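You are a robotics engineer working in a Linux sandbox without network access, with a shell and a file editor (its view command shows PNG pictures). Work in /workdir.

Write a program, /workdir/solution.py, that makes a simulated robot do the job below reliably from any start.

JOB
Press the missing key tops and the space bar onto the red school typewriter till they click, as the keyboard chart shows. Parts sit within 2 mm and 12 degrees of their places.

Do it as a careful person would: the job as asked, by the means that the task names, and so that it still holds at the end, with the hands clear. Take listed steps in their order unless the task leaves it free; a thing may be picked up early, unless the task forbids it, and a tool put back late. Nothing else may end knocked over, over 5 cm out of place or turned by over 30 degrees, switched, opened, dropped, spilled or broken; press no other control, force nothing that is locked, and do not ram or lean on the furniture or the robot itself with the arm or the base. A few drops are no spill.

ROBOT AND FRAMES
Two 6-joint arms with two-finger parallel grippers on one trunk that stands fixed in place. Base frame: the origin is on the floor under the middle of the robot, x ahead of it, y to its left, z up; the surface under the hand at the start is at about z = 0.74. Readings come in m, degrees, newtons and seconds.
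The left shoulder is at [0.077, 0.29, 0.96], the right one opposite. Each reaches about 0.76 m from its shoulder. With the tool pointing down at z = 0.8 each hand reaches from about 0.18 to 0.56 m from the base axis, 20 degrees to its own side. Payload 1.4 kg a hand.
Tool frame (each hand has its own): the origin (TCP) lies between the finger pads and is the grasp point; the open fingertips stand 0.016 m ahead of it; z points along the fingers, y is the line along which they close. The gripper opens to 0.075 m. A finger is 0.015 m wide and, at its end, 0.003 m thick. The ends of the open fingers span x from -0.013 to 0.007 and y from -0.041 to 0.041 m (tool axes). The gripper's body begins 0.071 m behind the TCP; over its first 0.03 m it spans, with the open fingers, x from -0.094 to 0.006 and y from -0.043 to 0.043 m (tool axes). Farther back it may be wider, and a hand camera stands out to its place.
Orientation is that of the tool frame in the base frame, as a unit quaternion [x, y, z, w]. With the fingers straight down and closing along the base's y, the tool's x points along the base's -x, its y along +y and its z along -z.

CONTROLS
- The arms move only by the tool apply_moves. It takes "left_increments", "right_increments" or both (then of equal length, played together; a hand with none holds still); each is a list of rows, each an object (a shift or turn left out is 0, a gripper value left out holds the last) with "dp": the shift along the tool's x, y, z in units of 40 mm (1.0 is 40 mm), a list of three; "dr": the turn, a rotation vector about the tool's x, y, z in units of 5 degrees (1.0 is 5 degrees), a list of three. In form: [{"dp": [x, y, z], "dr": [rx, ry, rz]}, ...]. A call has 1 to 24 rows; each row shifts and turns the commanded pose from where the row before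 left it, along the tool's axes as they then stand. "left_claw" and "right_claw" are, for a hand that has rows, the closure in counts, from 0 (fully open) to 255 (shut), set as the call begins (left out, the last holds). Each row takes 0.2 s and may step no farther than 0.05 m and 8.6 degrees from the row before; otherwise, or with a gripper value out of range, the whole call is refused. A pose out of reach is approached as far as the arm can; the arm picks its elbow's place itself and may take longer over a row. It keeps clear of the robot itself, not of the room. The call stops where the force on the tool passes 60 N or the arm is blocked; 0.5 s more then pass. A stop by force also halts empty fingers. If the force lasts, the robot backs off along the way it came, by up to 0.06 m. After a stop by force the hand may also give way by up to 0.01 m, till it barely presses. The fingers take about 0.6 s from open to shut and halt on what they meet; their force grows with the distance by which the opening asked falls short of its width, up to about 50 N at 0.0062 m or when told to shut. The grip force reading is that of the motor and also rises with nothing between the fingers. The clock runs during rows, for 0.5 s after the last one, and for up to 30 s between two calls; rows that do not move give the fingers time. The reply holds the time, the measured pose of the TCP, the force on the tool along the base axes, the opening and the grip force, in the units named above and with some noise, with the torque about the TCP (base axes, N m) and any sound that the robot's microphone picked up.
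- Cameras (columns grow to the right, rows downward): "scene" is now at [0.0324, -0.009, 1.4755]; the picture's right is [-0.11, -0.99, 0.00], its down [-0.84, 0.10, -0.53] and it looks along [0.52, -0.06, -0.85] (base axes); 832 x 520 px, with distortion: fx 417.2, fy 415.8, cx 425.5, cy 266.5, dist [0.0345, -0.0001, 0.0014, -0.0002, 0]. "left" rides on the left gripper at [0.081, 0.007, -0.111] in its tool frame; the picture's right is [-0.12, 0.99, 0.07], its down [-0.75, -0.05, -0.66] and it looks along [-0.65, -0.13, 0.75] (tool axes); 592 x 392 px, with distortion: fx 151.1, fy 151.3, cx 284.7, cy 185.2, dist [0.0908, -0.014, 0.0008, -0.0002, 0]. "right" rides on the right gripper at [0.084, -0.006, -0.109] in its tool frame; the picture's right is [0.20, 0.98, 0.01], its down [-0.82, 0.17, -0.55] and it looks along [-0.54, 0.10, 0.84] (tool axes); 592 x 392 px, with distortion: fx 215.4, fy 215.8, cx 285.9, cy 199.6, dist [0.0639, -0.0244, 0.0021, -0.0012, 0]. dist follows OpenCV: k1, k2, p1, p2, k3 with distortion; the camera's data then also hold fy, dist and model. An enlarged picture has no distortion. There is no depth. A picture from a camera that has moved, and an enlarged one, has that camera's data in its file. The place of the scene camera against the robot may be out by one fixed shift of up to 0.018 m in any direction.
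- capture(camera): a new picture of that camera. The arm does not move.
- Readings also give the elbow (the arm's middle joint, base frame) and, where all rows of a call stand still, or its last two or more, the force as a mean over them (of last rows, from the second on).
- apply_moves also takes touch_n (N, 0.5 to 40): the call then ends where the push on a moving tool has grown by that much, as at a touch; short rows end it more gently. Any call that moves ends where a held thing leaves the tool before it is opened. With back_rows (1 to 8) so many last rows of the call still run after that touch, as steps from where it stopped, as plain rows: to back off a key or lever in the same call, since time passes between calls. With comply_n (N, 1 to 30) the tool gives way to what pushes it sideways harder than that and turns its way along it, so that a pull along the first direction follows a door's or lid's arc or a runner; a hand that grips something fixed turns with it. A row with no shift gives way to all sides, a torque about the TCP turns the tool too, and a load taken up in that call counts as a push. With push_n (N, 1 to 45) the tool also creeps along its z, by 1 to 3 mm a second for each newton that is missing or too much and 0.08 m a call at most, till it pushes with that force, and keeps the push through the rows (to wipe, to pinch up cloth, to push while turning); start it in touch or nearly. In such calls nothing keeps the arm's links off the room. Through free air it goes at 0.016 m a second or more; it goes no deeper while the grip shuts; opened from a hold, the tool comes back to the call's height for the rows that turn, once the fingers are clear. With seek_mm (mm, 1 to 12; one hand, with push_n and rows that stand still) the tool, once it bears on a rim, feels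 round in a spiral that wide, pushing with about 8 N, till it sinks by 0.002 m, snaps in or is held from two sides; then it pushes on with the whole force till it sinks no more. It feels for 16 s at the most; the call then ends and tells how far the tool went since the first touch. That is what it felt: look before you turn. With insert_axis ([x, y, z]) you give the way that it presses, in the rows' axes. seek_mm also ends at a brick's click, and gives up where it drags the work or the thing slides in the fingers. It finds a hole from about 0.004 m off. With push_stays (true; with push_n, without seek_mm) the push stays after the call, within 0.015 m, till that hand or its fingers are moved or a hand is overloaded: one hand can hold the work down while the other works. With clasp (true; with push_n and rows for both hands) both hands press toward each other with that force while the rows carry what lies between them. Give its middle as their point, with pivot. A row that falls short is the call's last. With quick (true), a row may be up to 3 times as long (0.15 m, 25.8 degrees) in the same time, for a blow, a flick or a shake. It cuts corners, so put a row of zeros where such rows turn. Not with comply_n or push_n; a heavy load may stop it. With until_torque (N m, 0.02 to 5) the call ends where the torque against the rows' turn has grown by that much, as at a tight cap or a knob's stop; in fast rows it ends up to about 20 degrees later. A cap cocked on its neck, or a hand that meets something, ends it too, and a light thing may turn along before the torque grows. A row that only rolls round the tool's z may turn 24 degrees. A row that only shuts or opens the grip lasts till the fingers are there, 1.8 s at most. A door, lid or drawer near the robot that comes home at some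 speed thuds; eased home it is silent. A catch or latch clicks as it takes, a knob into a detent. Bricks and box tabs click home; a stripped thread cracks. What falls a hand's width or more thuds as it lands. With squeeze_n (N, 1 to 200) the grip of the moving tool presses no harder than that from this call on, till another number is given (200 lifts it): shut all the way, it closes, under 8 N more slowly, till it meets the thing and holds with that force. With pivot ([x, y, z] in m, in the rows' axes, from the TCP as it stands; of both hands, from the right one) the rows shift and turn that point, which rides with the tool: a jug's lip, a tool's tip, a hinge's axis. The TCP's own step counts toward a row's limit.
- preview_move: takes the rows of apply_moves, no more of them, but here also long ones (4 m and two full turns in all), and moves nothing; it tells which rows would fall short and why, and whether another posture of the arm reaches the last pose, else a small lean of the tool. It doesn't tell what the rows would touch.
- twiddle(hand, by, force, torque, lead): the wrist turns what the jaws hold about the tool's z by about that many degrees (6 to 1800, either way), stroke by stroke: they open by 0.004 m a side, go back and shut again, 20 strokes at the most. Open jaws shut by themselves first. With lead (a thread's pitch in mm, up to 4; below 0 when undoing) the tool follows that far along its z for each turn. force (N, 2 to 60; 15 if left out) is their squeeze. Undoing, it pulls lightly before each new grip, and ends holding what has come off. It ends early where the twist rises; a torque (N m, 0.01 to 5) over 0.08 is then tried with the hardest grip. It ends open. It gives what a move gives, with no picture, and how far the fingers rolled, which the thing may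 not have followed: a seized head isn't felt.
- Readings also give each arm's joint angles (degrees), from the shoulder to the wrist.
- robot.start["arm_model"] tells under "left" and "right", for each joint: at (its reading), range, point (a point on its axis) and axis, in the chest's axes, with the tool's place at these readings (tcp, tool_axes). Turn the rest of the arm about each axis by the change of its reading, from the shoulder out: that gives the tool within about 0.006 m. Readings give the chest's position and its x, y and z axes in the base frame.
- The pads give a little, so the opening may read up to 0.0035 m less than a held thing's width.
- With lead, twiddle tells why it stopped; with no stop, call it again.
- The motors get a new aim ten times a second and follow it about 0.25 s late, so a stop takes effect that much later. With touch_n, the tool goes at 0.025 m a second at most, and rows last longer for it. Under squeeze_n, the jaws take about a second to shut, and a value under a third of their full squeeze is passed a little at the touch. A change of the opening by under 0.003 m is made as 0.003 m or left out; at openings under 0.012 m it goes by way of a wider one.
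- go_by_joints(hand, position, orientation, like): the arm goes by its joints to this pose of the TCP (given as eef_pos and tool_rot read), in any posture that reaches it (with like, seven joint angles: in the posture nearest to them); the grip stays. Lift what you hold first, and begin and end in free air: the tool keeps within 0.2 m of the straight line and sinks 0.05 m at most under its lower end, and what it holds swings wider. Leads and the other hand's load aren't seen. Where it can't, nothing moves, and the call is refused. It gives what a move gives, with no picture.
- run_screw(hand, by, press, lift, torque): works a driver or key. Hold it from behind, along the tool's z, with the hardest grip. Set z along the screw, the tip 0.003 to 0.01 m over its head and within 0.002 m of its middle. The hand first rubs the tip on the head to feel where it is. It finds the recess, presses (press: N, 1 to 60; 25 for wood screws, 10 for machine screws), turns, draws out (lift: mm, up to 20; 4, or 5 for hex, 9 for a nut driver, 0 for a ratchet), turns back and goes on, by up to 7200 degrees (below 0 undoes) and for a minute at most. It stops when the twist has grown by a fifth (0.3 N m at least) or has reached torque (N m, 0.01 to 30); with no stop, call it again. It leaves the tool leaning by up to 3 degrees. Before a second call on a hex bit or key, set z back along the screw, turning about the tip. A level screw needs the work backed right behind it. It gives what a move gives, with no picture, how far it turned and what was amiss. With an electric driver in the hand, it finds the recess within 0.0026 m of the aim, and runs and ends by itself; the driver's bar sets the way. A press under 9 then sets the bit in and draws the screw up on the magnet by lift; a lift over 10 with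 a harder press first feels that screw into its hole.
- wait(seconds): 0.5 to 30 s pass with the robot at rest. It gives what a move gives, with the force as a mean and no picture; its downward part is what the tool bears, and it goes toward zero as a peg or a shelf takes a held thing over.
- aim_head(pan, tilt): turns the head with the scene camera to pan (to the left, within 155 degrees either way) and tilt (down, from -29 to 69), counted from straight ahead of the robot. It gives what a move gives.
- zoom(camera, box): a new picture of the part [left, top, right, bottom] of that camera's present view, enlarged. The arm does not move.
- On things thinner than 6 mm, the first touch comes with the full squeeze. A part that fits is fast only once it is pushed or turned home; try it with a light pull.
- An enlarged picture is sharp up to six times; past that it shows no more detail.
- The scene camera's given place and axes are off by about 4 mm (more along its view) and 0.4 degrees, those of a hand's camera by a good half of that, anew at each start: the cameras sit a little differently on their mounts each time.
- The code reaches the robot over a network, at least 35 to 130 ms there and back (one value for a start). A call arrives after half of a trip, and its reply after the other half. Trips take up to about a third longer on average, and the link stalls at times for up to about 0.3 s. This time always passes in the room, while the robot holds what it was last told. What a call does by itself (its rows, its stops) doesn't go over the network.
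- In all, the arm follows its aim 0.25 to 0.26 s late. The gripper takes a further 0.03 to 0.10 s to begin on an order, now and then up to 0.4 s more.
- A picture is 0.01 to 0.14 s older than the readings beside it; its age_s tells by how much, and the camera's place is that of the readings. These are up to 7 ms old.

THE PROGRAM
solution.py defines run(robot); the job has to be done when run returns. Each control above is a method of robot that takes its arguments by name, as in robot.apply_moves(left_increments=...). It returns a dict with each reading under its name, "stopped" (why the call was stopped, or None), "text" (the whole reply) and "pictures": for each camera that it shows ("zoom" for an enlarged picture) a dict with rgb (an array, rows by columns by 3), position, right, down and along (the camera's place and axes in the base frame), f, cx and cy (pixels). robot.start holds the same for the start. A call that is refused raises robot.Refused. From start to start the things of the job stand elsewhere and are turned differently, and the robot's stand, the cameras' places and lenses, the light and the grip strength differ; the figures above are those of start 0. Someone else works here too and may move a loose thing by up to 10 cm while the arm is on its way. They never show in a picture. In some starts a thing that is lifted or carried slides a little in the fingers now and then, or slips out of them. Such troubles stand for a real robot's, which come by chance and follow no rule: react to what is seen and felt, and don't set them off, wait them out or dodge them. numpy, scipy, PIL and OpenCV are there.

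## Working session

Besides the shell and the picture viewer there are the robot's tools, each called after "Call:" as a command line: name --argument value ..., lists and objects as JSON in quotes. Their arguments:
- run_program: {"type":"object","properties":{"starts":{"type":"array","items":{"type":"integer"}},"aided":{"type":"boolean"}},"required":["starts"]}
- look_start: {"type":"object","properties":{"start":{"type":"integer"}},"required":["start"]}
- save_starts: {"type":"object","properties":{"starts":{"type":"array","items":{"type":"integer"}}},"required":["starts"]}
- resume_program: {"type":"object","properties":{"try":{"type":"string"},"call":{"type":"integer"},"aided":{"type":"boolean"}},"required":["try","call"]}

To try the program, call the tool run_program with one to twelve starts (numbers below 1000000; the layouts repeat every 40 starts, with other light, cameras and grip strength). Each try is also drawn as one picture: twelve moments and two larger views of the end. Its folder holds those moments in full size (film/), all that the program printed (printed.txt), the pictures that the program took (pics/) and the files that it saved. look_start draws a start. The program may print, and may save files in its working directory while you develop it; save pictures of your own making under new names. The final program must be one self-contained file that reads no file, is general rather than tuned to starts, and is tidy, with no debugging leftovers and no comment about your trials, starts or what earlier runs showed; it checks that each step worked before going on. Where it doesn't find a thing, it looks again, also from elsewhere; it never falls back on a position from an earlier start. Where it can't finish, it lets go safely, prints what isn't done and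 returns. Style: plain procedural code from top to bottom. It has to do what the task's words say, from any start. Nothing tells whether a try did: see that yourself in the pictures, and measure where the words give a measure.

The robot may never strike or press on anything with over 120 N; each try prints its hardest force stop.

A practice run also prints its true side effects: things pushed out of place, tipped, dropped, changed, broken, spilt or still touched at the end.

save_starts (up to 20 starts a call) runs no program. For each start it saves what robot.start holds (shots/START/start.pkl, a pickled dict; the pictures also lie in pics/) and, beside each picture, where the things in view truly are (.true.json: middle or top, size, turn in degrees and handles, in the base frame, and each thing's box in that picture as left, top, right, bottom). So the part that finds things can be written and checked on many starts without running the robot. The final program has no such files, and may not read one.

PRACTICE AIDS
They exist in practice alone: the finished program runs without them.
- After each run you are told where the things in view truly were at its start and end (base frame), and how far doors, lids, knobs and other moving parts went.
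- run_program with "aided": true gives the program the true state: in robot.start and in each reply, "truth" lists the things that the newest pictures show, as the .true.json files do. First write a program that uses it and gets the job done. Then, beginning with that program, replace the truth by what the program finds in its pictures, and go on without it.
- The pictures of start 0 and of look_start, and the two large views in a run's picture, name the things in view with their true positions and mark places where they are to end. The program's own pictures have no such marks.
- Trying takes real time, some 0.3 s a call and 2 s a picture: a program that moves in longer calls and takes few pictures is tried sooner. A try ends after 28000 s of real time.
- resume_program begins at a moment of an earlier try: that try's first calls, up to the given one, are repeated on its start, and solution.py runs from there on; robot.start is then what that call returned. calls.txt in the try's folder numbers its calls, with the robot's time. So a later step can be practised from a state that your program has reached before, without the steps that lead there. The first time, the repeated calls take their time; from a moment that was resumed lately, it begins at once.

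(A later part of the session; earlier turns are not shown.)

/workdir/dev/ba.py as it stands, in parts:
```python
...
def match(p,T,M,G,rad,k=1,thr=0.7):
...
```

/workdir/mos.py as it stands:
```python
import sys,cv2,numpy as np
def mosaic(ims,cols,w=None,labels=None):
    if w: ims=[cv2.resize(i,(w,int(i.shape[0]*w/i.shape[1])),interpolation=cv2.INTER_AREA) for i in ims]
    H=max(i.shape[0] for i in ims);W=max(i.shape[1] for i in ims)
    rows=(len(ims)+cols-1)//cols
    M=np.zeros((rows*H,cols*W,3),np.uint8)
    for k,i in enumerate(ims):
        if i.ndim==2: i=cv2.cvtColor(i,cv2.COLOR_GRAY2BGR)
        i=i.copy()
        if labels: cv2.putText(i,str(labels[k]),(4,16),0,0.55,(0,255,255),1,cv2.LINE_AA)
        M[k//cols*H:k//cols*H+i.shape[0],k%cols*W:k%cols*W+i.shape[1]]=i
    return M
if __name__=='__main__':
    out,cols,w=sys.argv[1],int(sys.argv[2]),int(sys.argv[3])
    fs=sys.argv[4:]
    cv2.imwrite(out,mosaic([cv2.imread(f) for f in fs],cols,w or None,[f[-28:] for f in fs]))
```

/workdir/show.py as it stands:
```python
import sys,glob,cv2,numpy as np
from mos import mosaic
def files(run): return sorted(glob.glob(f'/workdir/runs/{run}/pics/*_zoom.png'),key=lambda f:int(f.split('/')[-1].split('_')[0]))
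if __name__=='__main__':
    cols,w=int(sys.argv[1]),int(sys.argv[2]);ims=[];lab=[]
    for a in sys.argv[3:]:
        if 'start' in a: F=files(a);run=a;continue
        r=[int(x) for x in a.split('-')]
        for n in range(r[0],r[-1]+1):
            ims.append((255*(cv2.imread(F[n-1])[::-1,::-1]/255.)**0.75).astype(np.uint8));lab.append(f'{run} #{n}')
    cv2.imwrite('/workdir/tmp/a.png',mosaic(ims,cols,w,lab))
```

Call:
run_program --starts '[40,1,2,3,4,45,6,7,8,9,10,11]' --aided true

```text
start 40: the program ran to its end; ended at 635 s after 667 calls; force stops 0; side effects: none; picture: runs/017_start40/film.png
truly, at the start (base frame, m): red school typewriter middle [0.537, -0.037, 0.816], turned -87.0 degrees; space bar middle [0.507, -0.298, 0.762], turned -87.0 degrees; letter a key top middle [0.383, -0.304, 0.761], turned -87.0 degrees; letter s key top middle [0.452, 0.314, 0.761], turned -89.0 degrees; letter d key top middle [0.37, 0.265, 0.761], turned -89.0 degrees; letter f key top middle [0.426, -0.349, 0.761], turned -87.0 degrees; letter g key top middle [0.413, 0.218, 0.761], turned -89.0 degrees; letter h key top middle [0.385, -0.351, 0.761], turned -87.0 degrees; letter j key top middle [0.424, -0.302, 0.761], turned -87.0 degrees; letter k key top middle [0.454, 0.219, 0.761], turned -89.0 degrees; letter l key top middle [0.411, 0.313, 0.761], turned -89.0 degrees; letter z key top middle [0.371, 0.217, 0.761], turned -89.0 degrees; letter x key top middle [0.465, -0.3, 0.761], turned -87.0 degrees; letter c key top middle [0.422, -0.255, 0.761], turned -87.0 degrees; letter v key top middle [0.369, 0.312, 0.761], turned -89.0 degrees; letter b key top middle [0.463, -0.253, 0.761], turned -87.0 degrees
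truly, at the end (base frame, m): red school typewriter middle [0.532, -0.044, 0.816], turned -84.0 degrees; space bar middle [0.411, -0.072, 0.776], turned -84.0 degrees; letter a key top middle [0.44, 0.018, 0.787], turned -85.0 degrees; letter s key top middle [0.442, 0.0, 0.787], turned -84.0 degrees; letter d key top middle [0.444, -0.018, 0.787], turned -84.0 degrees; letter f key top middle [0.446, -0.036, 0.787], turned -84.0 degrees; letter g key top middle [0.447, -0.054, 0.787], turned -84.0 degrees; letter h key top middle [0.449, -0.072, 0.787], turned -84.0 degrees; letter j key top middle [0.451, -0.09, 0.787], turned -83.0 degrees; letter k key top middle [0.453, -0.108, 0.787], turned -82.0 degrees; letter l key top middle [0.455, -0.126, 0.787], turned -84.0 degrees; letter z key top middle [0.422, 0.01, 0.778], turned -84.0 degrees; letter x key top middle [0.424, -0.008, 0.778], turned -82.0 degrees; letter c key top middle [0.426, -0.026, 0.778], turned -84.0 degrees; letter v key top middle [0.428, -0.045, 0.778], turned -84.0 degrees; letter b key top middle [0.43, -0.063, 0.778], turned -82.0 degrees
not done: ['space bar']

start 1: the program ran to its end; ended at 669 s after 643 calls; force stops 1, the hardest at 60 N; side effects: none; picture: runs/017_start1/film.png
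truly, at the start (base frame, m): red school typewriter middle [0.445, -0.122, 0.818], turned -86.0 degrees; space bar middle [0.427, -0.364, 0.768], turned 114.0 degrees; letter a key top middle [0.32, -0.412, 0.767], turned -66.0 degrees; letter s key top middle [0.402, 0.215, 0.767], turned -88.0 degrees; letter d key top middle [0.326, 0.167, 0.767], turned -88.0 degrees; letter f key top middle [0.374, -0.437, 0.767], turned -66.0 degrees; letter g key top middle [0.367, 0.124, 0.767], turned -88.0 degrees; letter h key top middle [0.338, -0.453, 0.767], turned -66.0 degrees; letter j key top middle [0.356, -0.396, 0.767], turned -66.0 degrees; letter k key top middle [0.406, 0.125, 0.767], turned -88.0 degrees; letter l key top middle [0.363, 0.213, 0.767], turned -88.0 degrees; letter z key top middle [0.327, 0.122, 0.767], turned -88.0 degrees; letter x key top middle [0.391, -0.38, 0.767], turned -66.0 degrees; letter c key top middle [0.337, -0.355, 0.767], turned -66.0 degrees; letter v key top middle [0.324, 0.211, 0.767], turned -88.0 degrees; letter b key top middle [0.373, -0.339, 0.767], turned -66.0 degrees
truly, at the end (base frame, m): red school typewriter middle [0.446, -0.128, 0.818], turned -83.0 degrees; space bar middle [0.346, -0.345, 0.762], turned 130.0 degrees; letter a key top middle [0.358, -0.071, 0.791], turned -83.0 degrees; letter s key top middle [0.352, -0.085, 0.778], turned -115.0 degrees; letter d key top middle [0.362, -0.105, 0.791], turned -82.0 degrees; letter f key top middle [0.364, -0.122, 0.791], turned -83.0 degrees; letter g key top middle [0.366, -0.139, 0.791], turned -83.0 degrees; letter h key top middle [0.369, -0.156, 0.791], turned -83.0 degrees; letter j key top middle [0.371, -0.173, 0.791], turned -86.0 degrees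; letter k key top middle [0.373, -0.19, 0.791], turned -83.0 degrees; letter l key top middle [0.375, -0.207, 0.791], turned -83.0 degrees; letter z key top middle [0.329, 0.108, 0.763], turned -12.0 degrees; letter x key top middle [0.371, -0.4, 0.761], turned -149.0 degrees; letter c key top middle [0.354, -0.116, 0.778], turned -104.0 degrees; letter v key top middle [0.348, -0.131, 0.783], turned -83.0 degrees; letter b key top middle [0.346, -0.44, 0.763], turned 57.0 degrees
not done: ['space bar', 'N', 'B', 'C', 'X', 'Z', 'SHIFT', 'S']

start 2: the program ran to its end; ended at 765 s after 733 calls; force stops 0; side effects: none; picture: runs/017_start2/film.png
truly, at the start (base frame, m): red school typewriter middle [0.575, 0.031, 0.809], turned -72.0 degrees; space bar middle [0.557, -0.288, 0.755], turned -87.0 degrees; letter a key top middle [0.432, -0.294, 0.754], turned -87.0 degrees; letter s key top middle [0.448, 0.343, 0.754], turned -68.0 degrees; letter d key top middle [0.39, 0.267, 0.754], turned -68.0 degrees; letter f key top middle [0.476, -0.34, 0.754], turned -87.0 degrees; letter g key top middle [0.446, 0.239, 0.754], turned -68.0 degrees; letter h key top middle [0.434, -0.342, 0.754], turned -87.0 degrees; letter j key top middle [0.474, -0.292, 0.754], turned -87.0 degrees; letter k key top middle [0.485, 0.255, 0.754], turned -68.0 degrees; letter l key top middle [0.41, 0.327, 0.754], turned -68.0 degrees; letter z key top middle [0.408, 0.223, 0.754], turned -68.0 degrees; letter x key top middle [0.515, -0.29, 0.754], turned -87.0 degrees; letter c key top middle [0.471, -0.245, 0.754], turned -87.0 degrees; letter v key top middle [0.372, 0.311, 0.754], turned -68.0 degrees; letter b key top middle [0.513, -0.243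, 0.754], turned -87.0 degrees
truly, at the end (base frame, m): red school typewriter middle [0.598, 0.042, 0.809], turned -73.0 degrees; space bar middle [0.485, -0.01, 0.769], turned -73.0 degrees; letter a key top middle [0.495, 0.085, 0.78], turned -72.0 degrees; letter s key top middle [0.501, 0.067, 0.78], turned -73.0 degrees; letter d key top middle [0.506, 0.05, 0.78], turned -73.0 degrees; letter f key top middle [0.512, 0.033, 0.78], turned -73.0 degrees; letter g key top middle [0.517, 0.015, 0.78], turned -73.0 degrees; letter h key top middle [0.523, -0.002, 0.78], turned -73.0 degrees; letter j key top middle [0.528, -0.019, 0.78], turned -71.0 degrees; letter k key top middle [0.533, -0.036, 0.78], turned -73.0 degrees; letter l key top middle [0.539, -0.054, 0.78], turned -71.0 degrees; letter z key top middle [0.48, 0.073, 0.771], turned -72.0 degrees; letter x key top middle [0.485, 0.056, 0.771], turned -72.0 degrees; letter c key top middle [0.491, 0.038, 0.771], turned -73.0 degrees; letter v key top middle [0.496, 0.02, 0.771], turned -73.0 degrees; letter b key top middle [0.502, 0.003, 0.771], turned -73.0 degrees
not done: ['space bar', 'M']

start 3: the program ran to its end; ended at 279 s after 274 calls; force stops 0; side effects: none; picture: runs/017_start3/film.png
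truly, at the start (base frame, m): red school typewriter middle [0.583, 0.052, 0.805], turned 175.0 degrees; space bar middle [0.459, -0.236, 0.753], turned 100.0 degrees; letter a key top middle [0.34, -0.256, 0.752], turned -80.0 degrees; letter s key top middle [0.417, 0.406, 0.752], turned -93.0 degrees; letter d key top middle [0.334, 0.365, 0.752], turned -93.0 degrees; letter f key top middle [0.387, -0.294, 0.752], turned -80.0 degrees; letter g key top middle [0.372, 0.317, 0.752], turned -93.0 degrees; letter h key top middle [0.348, -0.301, 0.752], turned -80.0 degrees; letter j key top middle [0.38, -0.249, 0.752], turned -80.0 degrees; letter k key top middle [0.412, 0.315, 0.752], turned -93.0 degrees; letter l key top middle [0.377, 0.408, 0.752], turned -93.0 degrees; letter z key top middle [0.332, 0.319, 0.752], turned -93.0 degrees; letter x key top middle [0.419, -0.242, 0.752], turned -80.0 degrees; letter c key top middle [0.372, -0.204, 0.752], turned -80.0 degrees; letter v key top middle [0.337, 0.411, 0.752], turned -93.0 degrees; letter b key top middle [0.412, -0.197, 0.752], turned -80.0 degrees
truly, at the end (base frame, m): red school typewriter middle [0.58, 0.054, 0.805], turned 176.0 degrees; space bar middle [0.459, -0.236, 0.753], turned 100.0 degrees; letter a key top middle [0.34, -0.256, 0.752], turned -80.0 degrees; letter s key top middle [0.637, 0.133, 0.777], turned 176.0 degrees; letter d key top middle [0.62, 0.134, 0.777], turned 176.0 degrees; letter f key top middle [0.387, -0.294, 0.752], turned -80.0 degrees; letter g key top middle [0.585, 0.136, 0.777], turned 176.0 degrees; letter h key top middle [0.348, -0.301, 0.752], turned -80.0 degrees; letter j key top middle [0.38, -0.249, 0.752], turned -80.0 degrees; letter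 k key top middle [0.533, 0.14, 0.777], turned 174.0 degrees; letter l key top middle [0.515, 0.141, 0.777], turned 176.0 degrees; letter z key top middle [0.661, 0.139, 0.764], turned -88.0 degrees; letter x key top middle [0.419, -0.242, 0.752], turned -80.0 degrees; letter c key top middle [0.372, -0.204, 0.752], turned -80.0 degrees; letter v key top middle [0.597, 0.153, 0.769], turned 176.0 degrees; letter b key top middle [0.412, -0.197, 0.752], turned -80.0 degrees
not done: ['space bar', 'SHIFT', 'M', 'B', 'C', 'X', 'Z', 'SHIFT', 'J', 'H', 'F', 'A']

start 4: the program ran to its end; ended at 591 s after 636 calls; force stops 0; side effects: none; picture: runs/017_start4/film.png
truly, at the start (base frame, m): red school typewriter middle [0.527, -0.079, 0.805], turned -100.0 degrees; space bar middle [0.428, -0.373, 0.752], turned 98.0 degrees; letter a key top middle [0.309, -0.391, 0.752], turned -82.0 degrees; letter s key top middle [0.489, 0.208, 0.752], turned -107.0 degrees; letter d key top middle [0.398, 0.188, 0.752], turned -107.0 degrees; letter f key top middle [0.355, -0.431, 0.752], turned -82.0 degrees; letter g key top middle [0.423, 0.132, 0.752], turned -107.0 degrees; letter h key top middle [0.316, -0.437, 0.752], turned -82.0 degrees; letter j key top middle [0.349, -0.385, 0.752], turned -82.0 degrees; letter k key top middle [0.461, 0.12, 0.752], turned -107.0 degrees; letter l key top middle [0.45, 0.22, 0.752], turned -107.0 degrees; letter z key top middle [0.384, 0.144, 0.752], turned -107.0 degrees; letter x key top middle [0.388, -0.379, 0.752], turned -82.0 degrees; letter c key top middle [0.342, -0.34, 0.752], turned -82.0 degrees; letter v key top middle [0.412, 0.232, 0.752], turned -107.0 degrees; letter b key top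 middle [0.382, -0.334, 0.752], turned -82.0 degrees
truly, at the end (base frame, m): red school typewriter middle [0.528, -0.079, 0.805], turned -100.0 degrees; space bar middle [0.408, -0.073, 0.765], turned -100.0 degrees; letter a key top middle [0.309, -0.391, 0.752], turned -82.0 degrees; letter s key top middle [0.456, -0.014, 0.777], turned -101.0 degrees; letter d key top middle [0.453, -0.031, 0.777], turned -101.0 degrees; letter f key top middle [0.45, -0.049, 0.777], turned -99.0 degrees; letter g key top middle [0.447, -0.066, 0.777], turned -100.0 degrees; letter h key top middle [0.444, -0.083, 0.777], turned -100.0 degrees; letter j key top middle [0.34, -0.4, 0.748], turned -6.0 degrees; letter k key top middle [0.438, -0.118, 0.777], turned -100.0 degrees; letter l key top middle [0.435, -0.135, 0.777], turned -100.0 degrees; letter z key top middle [0.44, 0.0, 0.768], turned -100.0 degrees; letter x key top middle [0.387, -0.414, 0.746], turned 92.0 degrees; letter c key top middle [0.354, -0.356, 0.748], turned -136.0 degrees; letter v key top middle [0.431, -0.052, 0.768], turned -101.0 degrees; letter b key top middle [0.44, -0.07, 0.763], turned -44.0 degrees
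not done: ['B', 'C', 'X', 'J', 'A']

start 45: the program ran to its end; ended at 681 s after 683 calls; force stops 0; side effects: none; picture: runs/017_start45/film.png
truly, at the start (base frame, m): red school typewriter middle [0.544, -0.013, 0.817], turned -92.0 degrees; space bar middle [0.507, -0.308, 0.765], turned 94.0 degrees; letter a key top middle [0.388, -0.317, 0.765], turned -86.0 degrees; letter s key top middle [0.456, 0.327, 0.765], turned -85.0 degrees; letter d key top middle [0.381, 0.274, 0.765], turned -85.0 degrees; letter f key top middle [0.431, -0.359, 0.765], turned -86.0 degrees; letter g key top middle [0.425, 0.232, 0.765], turned -85.0 degrees; letter h key top middle [0.392, -0.362, 0.765], turned -86.0 degrees; letter j key top middle [0.428, -0.314, 0.765], turned -86.0 degrees; letter k key top middle [0.465, 0.236, 0.765], turned -85.0 degrees; letter l key top middle [0.417, 0.323, 0.765], turned -85.0 degrees; letter z key top middle [0.386, 0.229, 0.765], turned -85.0 degrees; letter x key top middle [0.467, -0.311, 0.765], turned -86.0 degrees; letter c key top middle [0.424, -0.269, 0.765], turned -86.0 degrees; letter v key top middle [0.377, 0.319, 0.765], turned -85.0 degrees; letter b key top middle [0.464, -0.265, 0.765], turned -86.0 degrees
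truly, at the end (base frame, m): red school typewriter middle [0.543, -0.015, 0.817], turned -91.0 degrees; space bar middle [0.425, -0.029, 0.778], turned 89.0 degrees; letter a key top middle [0.462, 0.054, 0.789], turned -94.0 degrees; letter s key top middle [0.462, 0.037, 0.79], turned -89.0 degrees; letter d key top middle [0.462, 0.019, 0.789], turned -88.0 degrees; letter f key top middle [0.462, 0.002, 0.789], turned -91.0 degrees; letter g key top middle [0.461, -0.015, 0.789], turned -90.0 degrees; letter h key top middle [0.461, -0.033, 0.789], turned -95.0 degrees; letter j key top middle [0.461, -0.05, 0.789], turned -91.0 degrees; letter k key top middle [0.467, -0.065, 0.788], turned -79.0 degrees; letter l key top middle [0.461, -0.084, 0.789], turned -91.0 degrees; letter z key top middle [0.455, 0.046, 0.776], turned -132.0 degrees; letter x key top middle [0.444, 0.031, 0.781], turned -91.0 degrees; letter c key top middle [0.444, 0.013, 0.781], turned -90.0 degrees; letter v key top middle [0.444, -0.005, 0.781], turned -91.0 degrees; letter b key top middle [0.443, -0.022, 0.781], turned -89.0 degrees
not done: ['Z', 'SHIFT', 'K', 'A']

start 6: the program crashed; ended at 74 s after 80 calls; force stops 0; side effects: none; picture: runs/017_start6/film.png
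truly, at the start (base frame, m): red school typewriter middle [0.498, 0.033, 0.815], turned -75.0 degrees; space bar middle [0.423, -0.291, 0.762], turned -94.0 degrees; letter a key top middle [0.302, -0.282, 0.762], turned -94.0 degrees; letter s key top middle [0.424, 0.347, 0.762], turned -98.0 degrees; letter d key top middle [0.337, 0.313, 0.762], turned -98.0 degrees; letter f key top middle [0.339, -0.331, 0.762], turned -94.0 degrees; letter g key top middle [0.37, 0.262, 0.762], turned -98.0 degrees; letter h key top middle [0.299, -0.328, 0.762], turned -94.0 degrees; letter j key top middle [0.343, -0.285, 0.762], turned -94.0 degrees; letter k key top middle [0.41, 0.256, 0.762], turned -98.0 degrees; letter l key top middle [0.384, 0.353, 0.762], turned -98.0 degrees; letter z key top middle [0.33, 0.268, 0.762], turned -98.0 degrees; letter x key top middle [0.383, -0.288, 0.762], turned -94.0 degrees; letter c key top middle [0.346, -0.239, 0.762], turned -94.0 degrees; letter v key top middle [0.344, 0.359, 0.762], turned -98.0 degrees; letter b key top middle [0.386, -0.242, 0.762], turned -94.0 degrees
truly, at the end (base frame, m): red school typewriter middle [0.498, 0.033, 0.815], turned -75.0 degrees; space bar middle [0.423, -0.291, 0.762], turned -94.0 degrees; letter a key top middle [0.302, -0.282, 0.762], turned -94.0 degrees; letter s key top middle [0.424, 0.347, 0.762], turned -98.0 degrees; letter d key top middle [0.337, 0.313, 0.762], turned -98.0 degrees; letter f key top middle [0.339, -0.331, 0.762], turned -94.0 degrees; letter g key top middle [0.37, 0.262, 0.762], turned -98.0 degrees; letter h key top middle [0.299, -0.328, 0.762], turned -94.0 degrees; letter j key top middle [0.343, -0.285, 0.762], turned -94.0 degrees;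 letter k key top middle [0.41, 0.256, 0.762], turned -98.0 degrees; letter l key top middle [0.384, 0.353, 0.762], turned -98.0 degrees; letter z key top middle [0.33, 0.268, 0.762], turned -98.0 degrees; letter x key top middle [0.383, -0.288, 0.762], turned -94.0 degrees; letter c key top middle [0.346, -0.239, 0.762], turned -94.0 degrees; letter v key top middle [0.344, 0.359, 0.762], turned -98.0 degrees; letter b key top middle [0.386, -0.242, 0.762], turned -94.0 degrees
Traceback (most recent call last):
  File "solution.py", line 858, in run
    calibrate_both(job)
    ~~~~~~~~~~~~~~^^^^^
  File "solution.py", line 671, in calibrate_both
    ratio = np.mean([calibrate(job, hand) for hand in HANDS])
                     ~~~~~~~~~^^^^^^^^^^^
  File "solution.py", line 647, in calibrate
    approach(job, hand, rack, shift(*lane), tips, height, width=0)
    ~~~~~~~~^^^^^^^^^^^^^^^^^^^^^^^^^^^^^^^^^^^^^^^^^^^^^^^^^^^^^^
  File "solution.py", line 746, in approach
    raise Setback("lost from sight")
<run_path>.Setback: lost from sight

start 7: the program ran to its end; ended at 535 s after 535 calls; force stops 0; side effects: none; picture: runs/017_start7/film.png
truly, at the start (base frame, m): red school typewriter middle [0.483, 0.031, 0.809], turned -105.0 degrees; space bar middle [0.437, -0.269, 0.756], turned -94.0 degrees; letter a key top middle [0.316, -0.261, 0.756], turned -94.0 degrees; letter s key top middle [0.421, 0.335, 0.756], turned -95.0 degrees; letter d key top middle [0.336, 0.295, 0.756], turned -95.0 degrees; letter f key top middle [0.353, -0.31, 0.756], turned -94.0 degrees; letter g key top middle [0.373, 0.245, 0.756], turned -95.0 degrees; letter h key top middle [0.313, -0.308, 0.756], turned -94.0 degrees; letter j key top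 middle [0.356, -0.264, 0.756], turned -94.0 degrees; letter k key top middle [0.413, 0.242, 0.756], turned -95.0 degrees; letter l key top middle [0.381, 0.338, 0.756], turned -95.0 degrees; letter z key top middle [0.332, 0.249, 0.756], turned -95.0 degrees; letter x key top middle [0.397, -0.267, 0.756], turned -94.0 degrees; letter c key top middle [0.359, -0.218, 0.756], turned -94.0 degrees; letter v key top middle [0.34, 0.342, 0.756], turned -95.0 degrees; letter b key top middle [0.4, -0.22, 0.756], turned -94.0 degrees
truly, at the end (base frame, m): red school typewriter middle [0.483, 0.031, 0.809], turned -105.0 degrees; space bar middle [0.363, 0.046, 0.77], turned -104.0 degrees; letter a key top middle [0.421, 0.12, 0.781], turned -104.0 degrees; letter s key top middle [0.443, 0.324, 0.752], turned 45.0 degrees; letter d key top middle [0.412, 0.085, 0.781], turned -105.0 degrees; letter f key top middle [0.407, 0.068, 0.781], turned -103.0 degrees; letter g key top middle [0.403, 0.051, 0.781], turned -105.0 degrees; letter h key top middle [0.398, 0.034, 0.781], turned -104.0 degrees; letter j key top middle [0.394, 0.017, 0.781], turned -106.0 degrees; letter k key top middle [0.428, 0.242, 0.752], turned -101.0 degrees; letter l key top middle [0.404, 0.343, 0.752], turned -54.0 degrees; letter z key top middle [0.402, 0.118, 0.772], turned -105.0 degrees; letter x key top middle [0.397, 0.101, 0.772], turned -103.0 degrees; letter c key top middle [0.393, 0.083, 0.772], turned -103.0 degrees; letter v key top middle [0.388, 0.066, 0.772], turned -105.0 degrees; letter b key top middle [0.383, 0.048, 0.772], turned -104.0 degrees
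not done: ['L', 'K', 'S']

start 8: the program ran to its end; ended at 370 s after 431 calls; force stops 0; side effects: none; picture: runs/017_start8/film.png
truly, at the start (base frame, m): red school typewriter middle [0.666, -0.088, 0.821], turned -105.0 degrees; space bar middle [0.566, -0.379, 0.769], turned -100.0 degrees; letter a key top middle [0.448, -0.357, 0.769], turned -100.0 degrees; letter s key top middle [0.603, 0.231, 0.769], turned -102.0 degrees; letter d key top middle [0.515, 0.203, 0.769], turned -102.0 degrees; letter f key top middle [0.48, -0.409, 0.769], turned -100.0 degrees; letter g key top middle [0.545, 0.15, 0.769], turned -102.0 degrees; letter h key top middle [0.44, -0.402, 0.769], turned -100.0 degrees; letter j key top middle [0.488, -0.364, 0.769], turned -100.0 degrees; letter k key top middle [0.584, 0.142, 0.769], turned -102.0 degrees; letter l key top middle [0.563, 0.239, 0.769], turned -102.0 degrees; letter z key top middle [0.506, 0.158, 0.769], turned -102.0 degrees; letter x key top middle [0.527, -0.372, 0.769], turned -100.0 degrees; letter c key top middle [0.496, -0.32, 0.769], turned -100.0 degrees; letter v key top middle [0.524, 0.248, 0.769], turned -102.0 degrees; letter b key top middle [0.535, -0.327, 0.769], turned -100.0 degrees
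truly, at the end (base frame, m): red school typewriter middle [0.666, -0.088, 0.821], turned -105.0 degrees; space bar middle [0.566, -0.379, 0.769], turned -100.0 degrees; letter a key top middle [0.573, -0.053, 0.785], turned -105.0 degrees; letter f key top middle [0.591, -0.051, 0.793], turned -105.0 degrees; letter h key top middle [0.582, -0.084, 0.793], turned -104.0 degrees; letter j key top middle [0.488, -0.365, 0.769], turned -100.0 degrees; letter x key top middle [0.582, -0.019, 0.785], turned -104.0 degrees; letter c key top middle [0.577, -0.036, 0.785], turned -105.0 degrees; letter b key top middle [0.568, -0.07, 0.785], turned -104.0 degrees; letter m key top middle [0.559, -0.104, 0.785], turned -105.0 degrees; shift key top middle [0.539, -0.172, 0.785], turned -104.0 degrees; key top rack middle [0.499, -0.367, 0.758], turned -100.0 degrees; key top rack middle [0.551, 0.195, 0.758], turned -102.0 degrees
not done: ['space bar', 'N', 'V', 'Z', 'SHIFT', 'L', 'K', 'J', 'G', 'D', 'S', 'A']

start 9: the program ran to its end; ended at 611 s after 683 calls; force stops 1, the hardest at 60 N; side effects: none; picture: runs/017_start9/film.png
truly, at the start (base frame, m): red school typewriter middle [0.564, -0.089, 0.811], turned -94.0 degrees; space bar middle [0.503, -0.36, 0.757], turned 102.0 degrees; letter a key top middle [0.381, -0.386, 0.756], turned -78.0 degrees; letter s key top middle [0.479, 0.247, 0.756], turned -79.0 degrees; letter d key top middle [0.407, 0.184, 0.756], turned -79.0 degrees; letter f key top middle [0.432, -0.424, 0.756], turned -78.0 degrees; letter g key top middle [0.457, 0.146, 0.756], turned -79.0 degrees; letter h key top middle [0.391, -0.433, 0.756], turned -78.0 degrees; letter j key top middle [0.422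, -0.378, 0.756], turned -78.0 degrees; letter k key top middle [0.497, 0.154, 0.756], turned -79.0 degrees; letter l key top middle [0.438, 0.239, 0.756], turned -79.0 degrees; letter z key top middle [0.416, 0.137, 0.756], turned -79.0 degrees; letter x key top middle [0.463, -0.369, 0.756], turned -78.0 degrees; letter c key top middle [0.412, -0.331, 0.756], turned -78.0 degrees; letter v key top middle [0.397, 0.231, 0.756], turned -79.0 degrees; letter b key top middle [0.453, -0.323, 0.756], turned -78.0 degrees
truly, at the end (base frame, m): red school typewriter middle [0.562, -0.09, 0.811], turned -94.0 degrees; space bar middle [0.439, -0.097, 0.77], turned -94.0 degrees; letter a key top middle [0.482, -0.013, 0.782], turned -92.0 degrees; letter s key top middle [0.481, -0.031, 0.783], turned -88.0 degrees; letter d key top middle [0.48, -0.049, 0.782], turned -93.0 degrees; letter f key top middle [0.479, -0.067, 0.782], turned -93.0 degrees; letter g key top middle [0.478, -0.085, 0.782], turned -94.0 degrees; letter h key top middle [0.477, -0.103, 0.782], turned -94.0 degrees; letter j key top middle [0.475, -0.121, 0.782], turned -94.0 degrees; letter k key top middle [0.474, -0.139, 0.782], turned -93.0 degrees; letter l key top middle [0.473, -0.157, 0.782], turned -94.0 degrees; letter z key top middle [0.464, -0.018, 0.773], turned -94.0 degrees; letter x key top middle [0.462, -0.036, 0.773], turned -93.0 degrees; letter c key top middle [0.461, -0.054, 0.773], turned -93.0 degrees; letter v key top middle [0.46, -0.073, 0.773], turned -94.0 degrees; letter b key top middle [0.459, -0.091, 0.773], turned -94.0 degrees
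not done: ['SHIFT', 'A']

start 10: the program ran to its end; ended at 572 s after 628 calls; force stops 0; side effects: top f on the floor; top x on the floor; picture: runs/017_start10/film.png
truly, at the start (base frame, m): red school typewriter middle [0.606, 0.053, 0.821], turned -95.0 degrees; space bar middle [0.562, -0.209, 0.769], turned 106.0 degrees; letter a key top middle [0.448, -0.241, 0.769], turned -74.0 degrees; letter s key top middle [0.549, 0.439, 0.769], turned -96.0 degrees; letter d key top middle [0.465, 0.401, 0.769], turned -96.0 degrees; letter f key top middle [0.498, -0.274, 0.769], turned -74.0 degrees; letter g key top middle [0.5, 0.352, 0.769], turned -96.0 degrees; letter h key top middle [0.46, -0.285, 0.769], turned -74.0 degrees; letter j key top middle [0.486, -0.231, 0.769], turned -74.0 degrees; letter k key top middle [0.54, 0.348, 0.769], turned -96.0 degrees; letter l key top middle [0.509, 0.442, 0.769], turned -96.0 degrees; letter z key top middle [0.461, 0.356, 0.769], turned -96.0 degrees; letter x key top middle [0.524, -0.22, 0.769], turned -74.0 degrees; letter c key top middle [0.474, -0.187, 0.769], turned -74.0 degrees; letter v key top middle [0.47, 0.446, 0.769], turned -96.0 degrees; letter b key top middle [0.512, -0.176, 0.769], turned -74.0 degrees
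truly, at the end (base frame, m): red school typewriter middle [0.605, 0.054, 0.821], turned -95.0 degrees; space bar middle [0.563, -0.211, 0.769], turned 106.0 degrees; letter a key top middle [0.52, 0.009, 0.793], turned -95.0 degrees; letter s key top middle [0.529, 0.112, 0.793], turned -94.0 degrees; letter d key top middle [0.486, 0.403, 0.765], turned -90.0 degrees; letter f key top middle [0.08, -0.252, 0.014], turned 102.0 degrees; letter g key top middle [0.529, 0.35, 0.763], turned -97.0 degrees; letter h key top middle [0.523, 0.043, 0.793], turned -93.0 degrees; letter j key top middle [0.521, 0.026, 0.793], turned -95.0 degrees; letter l key top middle [0.518, -0.008, 0.793], turned -95.0 degrees; letter z key top middle [0.513, 0.125, 0.785], turned -95.0 degrees; letter x key top middle [0.741, -0.344, 0.014], turned 63.0 degrees; letter c key top middle [0.509, 0.09, 0.785], turned -95.0 degrees; letter v key top middle [0.485, 0.441, 0.765], turned -90.0 degrees; letter b key top middle [0.506, 0.055, 0.785], turned -92.0 degrees; letter n key top middle [0.504, 0.037, 0.785], turned -96.0 degrees
not done: ['space bar', 'V', 'X', 'SHIFT', 'K', 'G', 'F', 'D', 'A']

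start 11: the program ran to its end; ended at 727 s after 698 calls; force stops 1, the hardest at 63 N; side effects: none; picture: runs/017_start11/film.png
truly, at the start (base frame, m): red school typewriter middle [0.507, -0.041, 0.807], turned -115.0 degrees; space bar middle [0.441, -0.335, 0.756], turned 79.0 degrees; letter a key top middle [0.326, -0.313, 0.756], turned -101.0 degrees; letter s key top middle [0.457, 0.258, 0.756], turned -107.0 degrees; letter d key top middle [0.369, 0.239, 0.756], turned -107.0 degrees; letter f key top middle [0.356, -0.364, 0.756], turned -101.0 degrees; letter g key top middle [0.394, 0.185, 0.756], turned -107.0 degrees; letter h key top middle [0.317, -0.357, 0.756], turned -101.0 degrees; letter j key top middle [0.364, -0.32, 0.756], turned -101.0 degrees; letter k key top middle [0.431, 0.173, 0.756], turned -107.0 degrees; letter l key top middle [0.42, 0.27, 0.756], turned -107.0 degrees; letter z key top middle [0.356, 0.196, 0.756], turned -107.0 degrees; letter x key top middle [0.402, -0.328, 0.756], turned -101.0 degrees; letter c key top middle [0.372, -0.277, 0.756], turned -101.0 degrees; letter v key top middle [0.383, 0.282, 0.756], turned -107.0 degrees; letter b key top middle [0.411, -0.284, 0.756], turned -101.0 degrees
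truly, at the end (base frame, m): red school typewriter middle [0.507, -0.041, 0.807], turned -115.0 degrees; space bar middle [0.391, -0.003, 0.769], turned 59.0 degrees; letter a key top middle [0.463, 0.054, 0.781], turned -120.0 degrees; letter s key top middle [0.456, 0.039, 0.78], turned -113.0 degrees; letter d key top middle [0.449, 0.023, 0.78], turned -115.0 degrees; letter f key top middle [0.334, -0.37, 0.75], turned -56.0 degrees; letter g key top middle [0.411, 0.189, 0.753], turned -74.0 degrees; letter h key top middle [0.318, -0.357, 0.756], turned -101.0 degrees; letter j key top middle [0.394, -0.315, 0.75], turned -48.0 degrees; letter k key top middle [0.413, -0.054, 0.78], turned -109.0 degrees; letter l key top middle [0.406, -0.07, 0.78], turned -115.0 degrees; letter z key top middle [0.445, 0.056, 0.772], turned -115.0 degrees; letter x key top middle [0.403, -0.327, 0.756], turned -97.0 degrees; letter c key top middle [0.435, 0.029, 0.768], turned -115.0 degrees; letter v key top middle [0.431, 0.012, 0.767], turned -29.0 degrees; letter b key top middle [0.425, -0.001, 0.768], turned -125.0 degrees
not done: ['space bar', 'B', 'V', 'C', 'X', 'SHIFT', 'J', 'H', 'G', 'F', 'A']
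```

```bash
cd /workdir && cat > dev/sm.py <<'E'
import sys,re,glob
for run in sys.argv[1:]:
  for d in sorted(glob.glob('/workdir/runs/%s/log.txt'%run)):
    t=open(d).read();print('==',d.split('/')[-2],*re.findall(r'\d size (\S+)\n',t));ok=0
    for b in re.split(r'\n(?= *[\d.]+ PART)',t)[1:]:
        m=re.match(r' *([\d.]+) PART (space bar|\S+) (\S)\S+ (\S+) (\S+) (\S+)',b)
        snd=re.findall(r"heard'?:? '?([a-z, ]+)",b);sb=re.findall(r'SETBACK (.*)',b);se=re.findall(r'SEATED \S+ (\S+) (\S+)',b)
        if se and se[0][0]=='True' and float(se[0][1])>.7 and snd==['snap']: ok+=1;continue
        if 'approach' not in b and not sb: print(' ',m[2],'unreach',m[4],end=';');continue
        ns=re.findall(r'#(\d+)',b)
        print('  %s %s %s q%.0f l%.0f #%s-%s'%(m[1],m[2],m[3],float(m[5]),float(m[6]),ns[0],ns[-1]),'grip',*re.findall(r'gripped (\S+ \S+ \S+)',b),'held',*re.findall(r'held (#\d+ \S+)',b),'push',*[re.sub(' +',' ',x) for x in re.findall(r'pushed (\[.*?\])',b)],snd,*sb,*[x[1] for x in se])
    print('  ok',ok)
E
python3 dev/sm.py 017_start7 017_start4 017_start10 017_start45 017_start9 017_start2 017_start40
```

```text
== 017_start7 0.9970
  36.4 space bar r q90 l10 #24-33 grip 13.7 14.95 31.1 held push [0.81 1.92 0.5 ] ['snap']
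  305.9 L l q0 l28 #156-159 grip held push [] the fingers did not close on it
  316.4 K l q0 l28 #160-163 grip held push [] the fingers did not close on it
  451.8 S l q0 l28 #222-224 grip held push [] the fingers did not close on it
  463.0 A r q90 l30 #225-237 grip 12.0 12.96 32.4 held #234 12.0 push [-0.86 1.08 5.46] [] 0.93
  ok 15
== 017_start4 0.9839
  54.4 space bar r q-90 l10 #33-41 grip 13.5 14.76 29.1 held push [-0.94 -2.06 0.41] ['snap']
  165.6 B r q0 l28 #84-95 grip 14.1 14.07 40.3 held #91 14.1 push [0.17 0.9 2.39] [] 0.44
  208.0 B l q0 l28 #96-107 grip held push [] the hand could not be brought to its place
  255.8 C r q0 l24 #124-126 grip held push [] the fingers did not close on it
  269.6 X r q0 l28 #127-129 grip held push [] the fingers did not close on it
  382.2 J r q0 l28 #191-200 grip held push [] the hand could not be brought to its place
  531.9 A r q90 l0 #271-293 grip 12.0 12.79 35.9 held #277 12.0 #290 12.0 push [ 0.53 -0.46 1.69] [] the hand could not be brought to its place 0.99
  573.4 A r q0 l24 #294-304 grip held push [] the hand could not be brought to its place
  ok 13
== 017_start10 0.9375
  34.9 space bar r q-90 l20 #25-40 grip 13.3 14.06 38.5 held push [ 0.06 -0.41 1.92] [] lost from sight
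  62.7 space bar r q-90 l20 #42-58 grip 13.3 14.06 39.1 held push [-0.47 0.38 0.63] [] lost from sight
  207.4 V l q0 l28 #119-125 grip 12.5 13.41 40.1 held #125 9.4 push [] it slipped from the fingers
  256.8 X r q0 l32 #141-156 grip 12.9 13.41 51.2 held #149 12.9 push [-0.04 -0.53 1.86] [] 0.34
  282.5 X l q0 l28 #157-162 grip held push [] the fingers did not close on it
  324.5 SHIFT l q0 l28 #176-178 grip held push [] the fingers did not close on it
  359.2 K l q0 l28 #193-195 grip held push [] the fingers did not close on it
  369.9 J r q0 l36 #196-209 grip 12.9 13.41 42.1 held #204 12.9 push [ 0.04 -0.62 0.15] ['thud, thud', 'snap'] 0.95
  422.5 G l q0 l28 #222-224 grip held push [] the fingers did not close on it
  436.7 F r q0 l32 #225-238 grip 12.9 13.41 42.6 held #232 12.9 push [-0.15 -0.69 2.65] [] 0.48
  463.2 F l q0 l28 #239-249 grip held push [] the hand could not be brought to its place
  482.7 D l q0 l28 #250-254 grip held push [] the fingers did not close on it
  518.9 A r q0 l32 #269-283 grip 12.9 13.41 41.3 held #278 12.9 push [0.06 0.39 2.7 ] ['thud, thud'] 0.98
  547.2 A l q0 l28 #284-295 grip held push [] the hand could not be brought to its place
  ok 9
== 017_start45 0.9578
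  36.4 space bar r q90 l10 #24-33 grip 13.5 14.37 23.1 held push [0.95 2.02 0.27] ['snap']
  240.7 Z l q0 l28 #128-142 grip 12.9 13.7 30.5 held #136 12.9 push [1.28 3.26 4.93] [] 0.4
  285.1 Z l q0 l28 #143-153 grip held push [] the hand could not be brought to its place
  298.0 SHIFT l q0 l28 #154-167 grip 15.2 15.9 30.2 held #162 15.2 push [0.57 2.79 4.98] [] 0.0
  336.4 SHIFT l q0 l28 #168-172 grip held push [] the fingers did not close on it
  368.9 K l q0 l28 #183-198 grip 13.5 13.7 32.9 held #191 13.5 push [ 1. -0.02 1.32] [] 0.0
  411.6 K l q0 l28 #199-208 grip held push [] the hand could not be brought to its place
  512.9 F r q0 l28 #249-260 grip 13.5 13.7 31.0 held #255 13.5 push [ 0.77 -0.52 2.98] [] 0.94
  630.8 A r q0 l28 #302-314 grip 13.2 13.7 31.0 held #308 13.2 push [-0.12 -0.64 0.38] ['snap', 'pop'] 0.97
  657.8 A l q0 l28 #315-325 grip held push [] the hand could not be brought to its place
  ok 14
== 017_start9 0.9824
  36.2 space bar r q-90 l10 #23-33 grip 14.0 14.74 25.2 held push [-0.84 -1.99 0.15] ['snap']
  272.0 SHIFT l q0 l28 #147-161 grip 16.0 16.31 29.6 held #157 16.0 push [1.53 3.32 4.78] [] 0.0
  310.6 SHIFT l q0 l28 #162-165 grip held push [] the fingers did not close on it
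  320.1 L l q0 l28 #166-187 grip 13.8 14.05 30.4 held #172 13.8 #184 13.8 push [0.06 0.69 2.37] [] the hand could not be brought to its place 0.97
  558.9 A r q0 l28 #300-314 grip 13.5 14.05 30.2 held #308 13.5 push [ 0.14 -1.17 0.4 ] ['snap', 'pop'] 0.99
  587.6 A l q0 l28 #315-325 grip held push [] the hand could not be brought to its place
  ok 16
== 017_start2 0.9904
  37.2 space bar r q90 l10 #24-33 grip 14.1 14.86 34.9 held push [0.14 2.04 0.46] []
  74.8 space bar r q90 l10 #35-51 grip 14.1 14.86 35.7 held push [-0.27 2.38 -0.55] []
  140.2 M r q0 l28 #66-77 grip 13.7 14.16 37.0 held #72 13.7 push [-0.73 2.85 5.44] [] 0.31
  176.2 M r q0 l28 #78-87 grip held push [] the hand could not be brought to its place
  278.4 C r q0 l28 #128-143 grip 13.7 14.16 38.4 held #136 13.7 push [-0.03 0.27 -0.35] [] 0.95
  430.1 L l q0 l28 #197-213 grip 13.7 14.16 35.4 held #204 13.7 push [ 0.14 -0.43 1.7 ] [] 0.95
  555.7 H r q0 l28 #255-268 grip 14.4 14.16 34.7 held #263 14.4 push [ 0.07 -0. 3.39] [] 0.92
  ok 17
== 017_start40 1.0297
  36.9 space bar r q90 l10 #24-38 grip 14.0 15.45 30.1 held push [ 0.33 2.36 -0.19] []
  80.8 space bar l q-90 l10 #40-57 grip 14.0 15.45 29.6 held push [0.6 2.25 0.72] []
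  ok 18
```

```bash
cd /workdir && cat > dev/lg.sh <<'E'
#!/bin/bash
awk -v a=$2 -v b=$3 '$1+0>=a && $1+0<=b' /workdir/runs/$1/log.txt | sed -E "s/ +/ /g; s/\[ /[/g; s/ \]/]/g; s/'stopped': //; s/stopped in row [0-9]+ \([a-z]+ hand\)://; s/the (left|right) tool went since the first touch/went/" | cut -c1-${4:-150}
E
chmod +x dev/lg.sh; dev/lg.sh 017_start7 305.9 325; dev/lg.sh 017_start4 382.2 400;  dev/lg.sh 017_start45 240.7 285; python3 show.py 4 420 017_start7 156-159 161-163 224 017_start4 125 126 128 129
```

```text
 305.9 SEATED SHIFT True 0.83 [0.37 -0.63 0.] #155 (18, 20, 0, 0, 0.15) [-1.0, 2.3, -0.1]
 305.9 PART L left 35 0.0 28.0 [64.85 -87.15] 7.29
 308.2 approach 35 #156 (8, 9, 54, 58, 0.07) [-0.7, 0.5, -0.2]
 308.2 on peg 0.0 [0. 0. 0.]
 309.4 align 10 [1.07 1.07 1.04] [-0.3 -0.38 -0.16] #157 (8, 9, 56, 58, 0.07) [0.1, -0.8, 0.0]
 310.5 align 0 [-0.08 1.52 -0.89] [0.04 0.1 0.19] #158 (8, 9, 55, 55, 0.07) [-0.3, -0.8, 0.0]
 311.4 align 0 [0.52 -0.28 -0.15] [-0.04 0.16 -0.25] #159 (8, 9, 58, 59, 0.07) [-0.8, 0.1, 0.4]
 314.8 SETBACK the fingers did not close on it
 314.8 [{'name': 'red school typewriter', 'centre': [0.483, 0.031, 0.809], 'size': [0.343, 0.283, 0.148], 'yaw': -105.0, 'tilt': 0, 'foot_top_z': [0.7
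 316.4 PART K left 35 0.0 28.0 [46.72 -87.15] 7.43
 317.9 approach 35 #160 (1, 1, 47, 48, 0.17) [2.6, 2.0, -0.5]
 317.9 on peg 0.6 [0.78 -1.76 0.]
 319.2 align 10 [-1.24 0.59 -1.38] [-0.09 0.14 0.44] #161 (1, 1, 46, 46, 0.17) [0.7, -0.7, -0.2]
 320.1 align 0 [0.65 0.45 -1.52] [-0.22 -0.08 0.17] #162 (1, 2, 45, 46, 0.09) [-0.8, -1.0, 1.0]
 321.0 align 0 [0.68 0.47 -0.47] [-0.15 -0.08 0.16] #163 (1, 2, 45, 46, 0.09) [-0.5, 0.3, 0.2]
 324.2 SETBACK the fingers did not close on it
 324.2 [{'name': 'letter k key top', 'centre': [0.428, 0.241, 0.752], 'size': [0.014, 0.013, 0.01], 'yaw': -101.0, 'tilt': 90, 'foot_top_z': [0.745, 0
 382.2 SEATED K True 0.94 [0.1 0.68 0.] #190 (21, 25, 0, 0, 0.06) [2.6, 2.2, 1.3]
 382.2 PART J right 35 0.0 28.0 [28.59 -87.15] 10.15
 388.8 approach 35 #191 (2, 4, 66, 66, 0.07) [-0.5, 0.3, -0.6]
 388.8 on peg 0.22 [-3.55 -0.07 0.]
 390.1 align 10 [0.72 -0.86 -0.37] [0.22 -0.02 0.15] #192 (7, 10, 71, 73, 0.05) [-1.6, 0.3, 0.2]
 391.1 align 0 [2.76 3.83 3.37] [1.1 -0.4 0.18] #193 (8, 10, 64, 68, 0.05) [-0.5, -0.3, -0.6]
 392.1 align 0 [2.9 4.55 3.16] [0.89 -0.45 -0.19] #194 (8, 10, 65, 71, 0.05) [-0.2, -0.2, -0.6]
 393.0 align 0 [2.97 4.81 2.96] [1.1 -0.97 -0.15] #195 (8, 10, 63, 68, 0.05) [-0.8, -0.9, -1.4]
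 394.0 align 0 [2.98 4.93 3.] [1.16 -0.64 -0.12] #196 (8, 10, 64, 68, 0.05) [-0.3, -0.9, -1.1]
 394.9 align 0 [3.15 5.19 2.98] [1.08 -0.58 -0.16] #197 (7, 10, 67, 69, 0.05) [-1.1, -1.1, -1.2]
 395.9 align 0 [3.1 5.3 2.96] [1.46 -0.66 0.] #198 (7, 10, 62, 69, 0.05) [-0.9, -1.5, -0.9]
 396.9 align 0 [3.15 5.54 2.87] [0.99 -0.62 0.18] #199 (6, 9, 63, 67, 0.05) [-1.1, -2.4, -1.1]
 397.8 align 0 [3.2 5.69 2.78] [1.29 -0.82 0.21] #200 (7, 10, 65, 69, 0.05) [-0.2, -0.4, -0.2]
 397.8 SETBACK the hand could not be brought to its place
 397.8 [{'name': 'letter j key top', 'centre': [0.355, -0.402, 0.748], 'size': [0.014, 0.013, 0.01], 'yaw': -51.0, 'tilt': 89, 'foot_top_z': [0.741, 0
 399.6 PART H right 35 0.0 28.0 [10.46 -87.15] 10.49
 240.7 SEATED X True 0.94 [0.13 0.25 0.] #127 (20, 20, 0, 0, 0.12) [-0.5, 0.1, 0.9]
 240.7 PART Z left 35 0.0 28.0 [-74.15 -105.3] 6.22
 247.5 approach 35 #128 (14, 14, 75, 75, 0.08) [3.6, 1.8, 3.0]
 247.5 on peg 0.94 [-0.15 -0.28 0.]
 248.9 align 10 [-0.48 1.54 0.36] [0.42 0.23 0.3] #129 (14, 14, 71, 73, 0.07) [1.2, -1.2, -0.6]
 250.0 align 0 [0.61 1.24 0.05] [0.02 -0.01 -0.08] #130 (14, 14, 66, 69, 0.07) [-1.0, -0.1, -0.2]
 250.9 align 0 [0.12 -0.16 -0.9] [-0.12 0.04 -0.12] #131 (14, 14, 65, 68, 0.07) [0.4, -0.1, 0.2]
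 251.8 align 0 [0.12 -0.11 -0.36] [-0.08 0.02 -0.13] #132 (14, 14, 63, 68, 0.07) [0.0, 0.2, 0.4]
 253.6 gripped 12.9 13.7 30.5 [2.02 0.33 13.41] [-0.28 -0.2 0.04] #133 (13, 13, 68, 70, 0.07) [-0.3, 0.1, -0.2]
 257.7 approach 45 #134 (20, 21, 0, 0, 0.15) [-0.9, 1.2, -1.4]
 259.2 align 18 [-0.25 1.92 0.28] [-0.17 0.11 0.45] #135 (17, 18, 0, 0, 0.16) [-0.1, -1.4, -0.1]
 259.2 held #136 12.9 0.81 [-0.27 1.37 0.]
 260.5 align 7.5 [-0.7 1.16 0.02] [-0.11 0.03 0.02] #137 (16, 16, 0, 0, 0.18) [-0.4, -0.4, 0.3]
 261.4 align 7.5 [-0.72 1.1 -0.97] [-0.17 0.06 0.01] #138 (16, 16, 0, 0, 0.18) [0.8, -0.5, -0.1]
 262.4 align 7.5 [-1.58 -0.27 -1.83] [-0.32 0.21 0.05] #139 (17, 17, 0, 0, 0.12) [0.6, -0.2, 0.8]
 263.3 align 7.5 [-0.55 -0. -0.26] [0.3 0.16 -0.03] #140 (16, 17, 0, 0, 0.16) [0.5, 0.0, 0.1]
 280.8 ! {'went': [0.0004, -0.0001, -0.0001]}
 280.8 pushed [1.28 3.26 4.93] [3.34 -1.59 -0.13] [-3.1, 2.1, 11.2] 12.9 #141 (17, 17, 0, 0, 0.15) [-0.5, -1.5, -2.2]
 283.1 released [-0.8, 0.5, 0.1] 12.9 14.9 0.1
```

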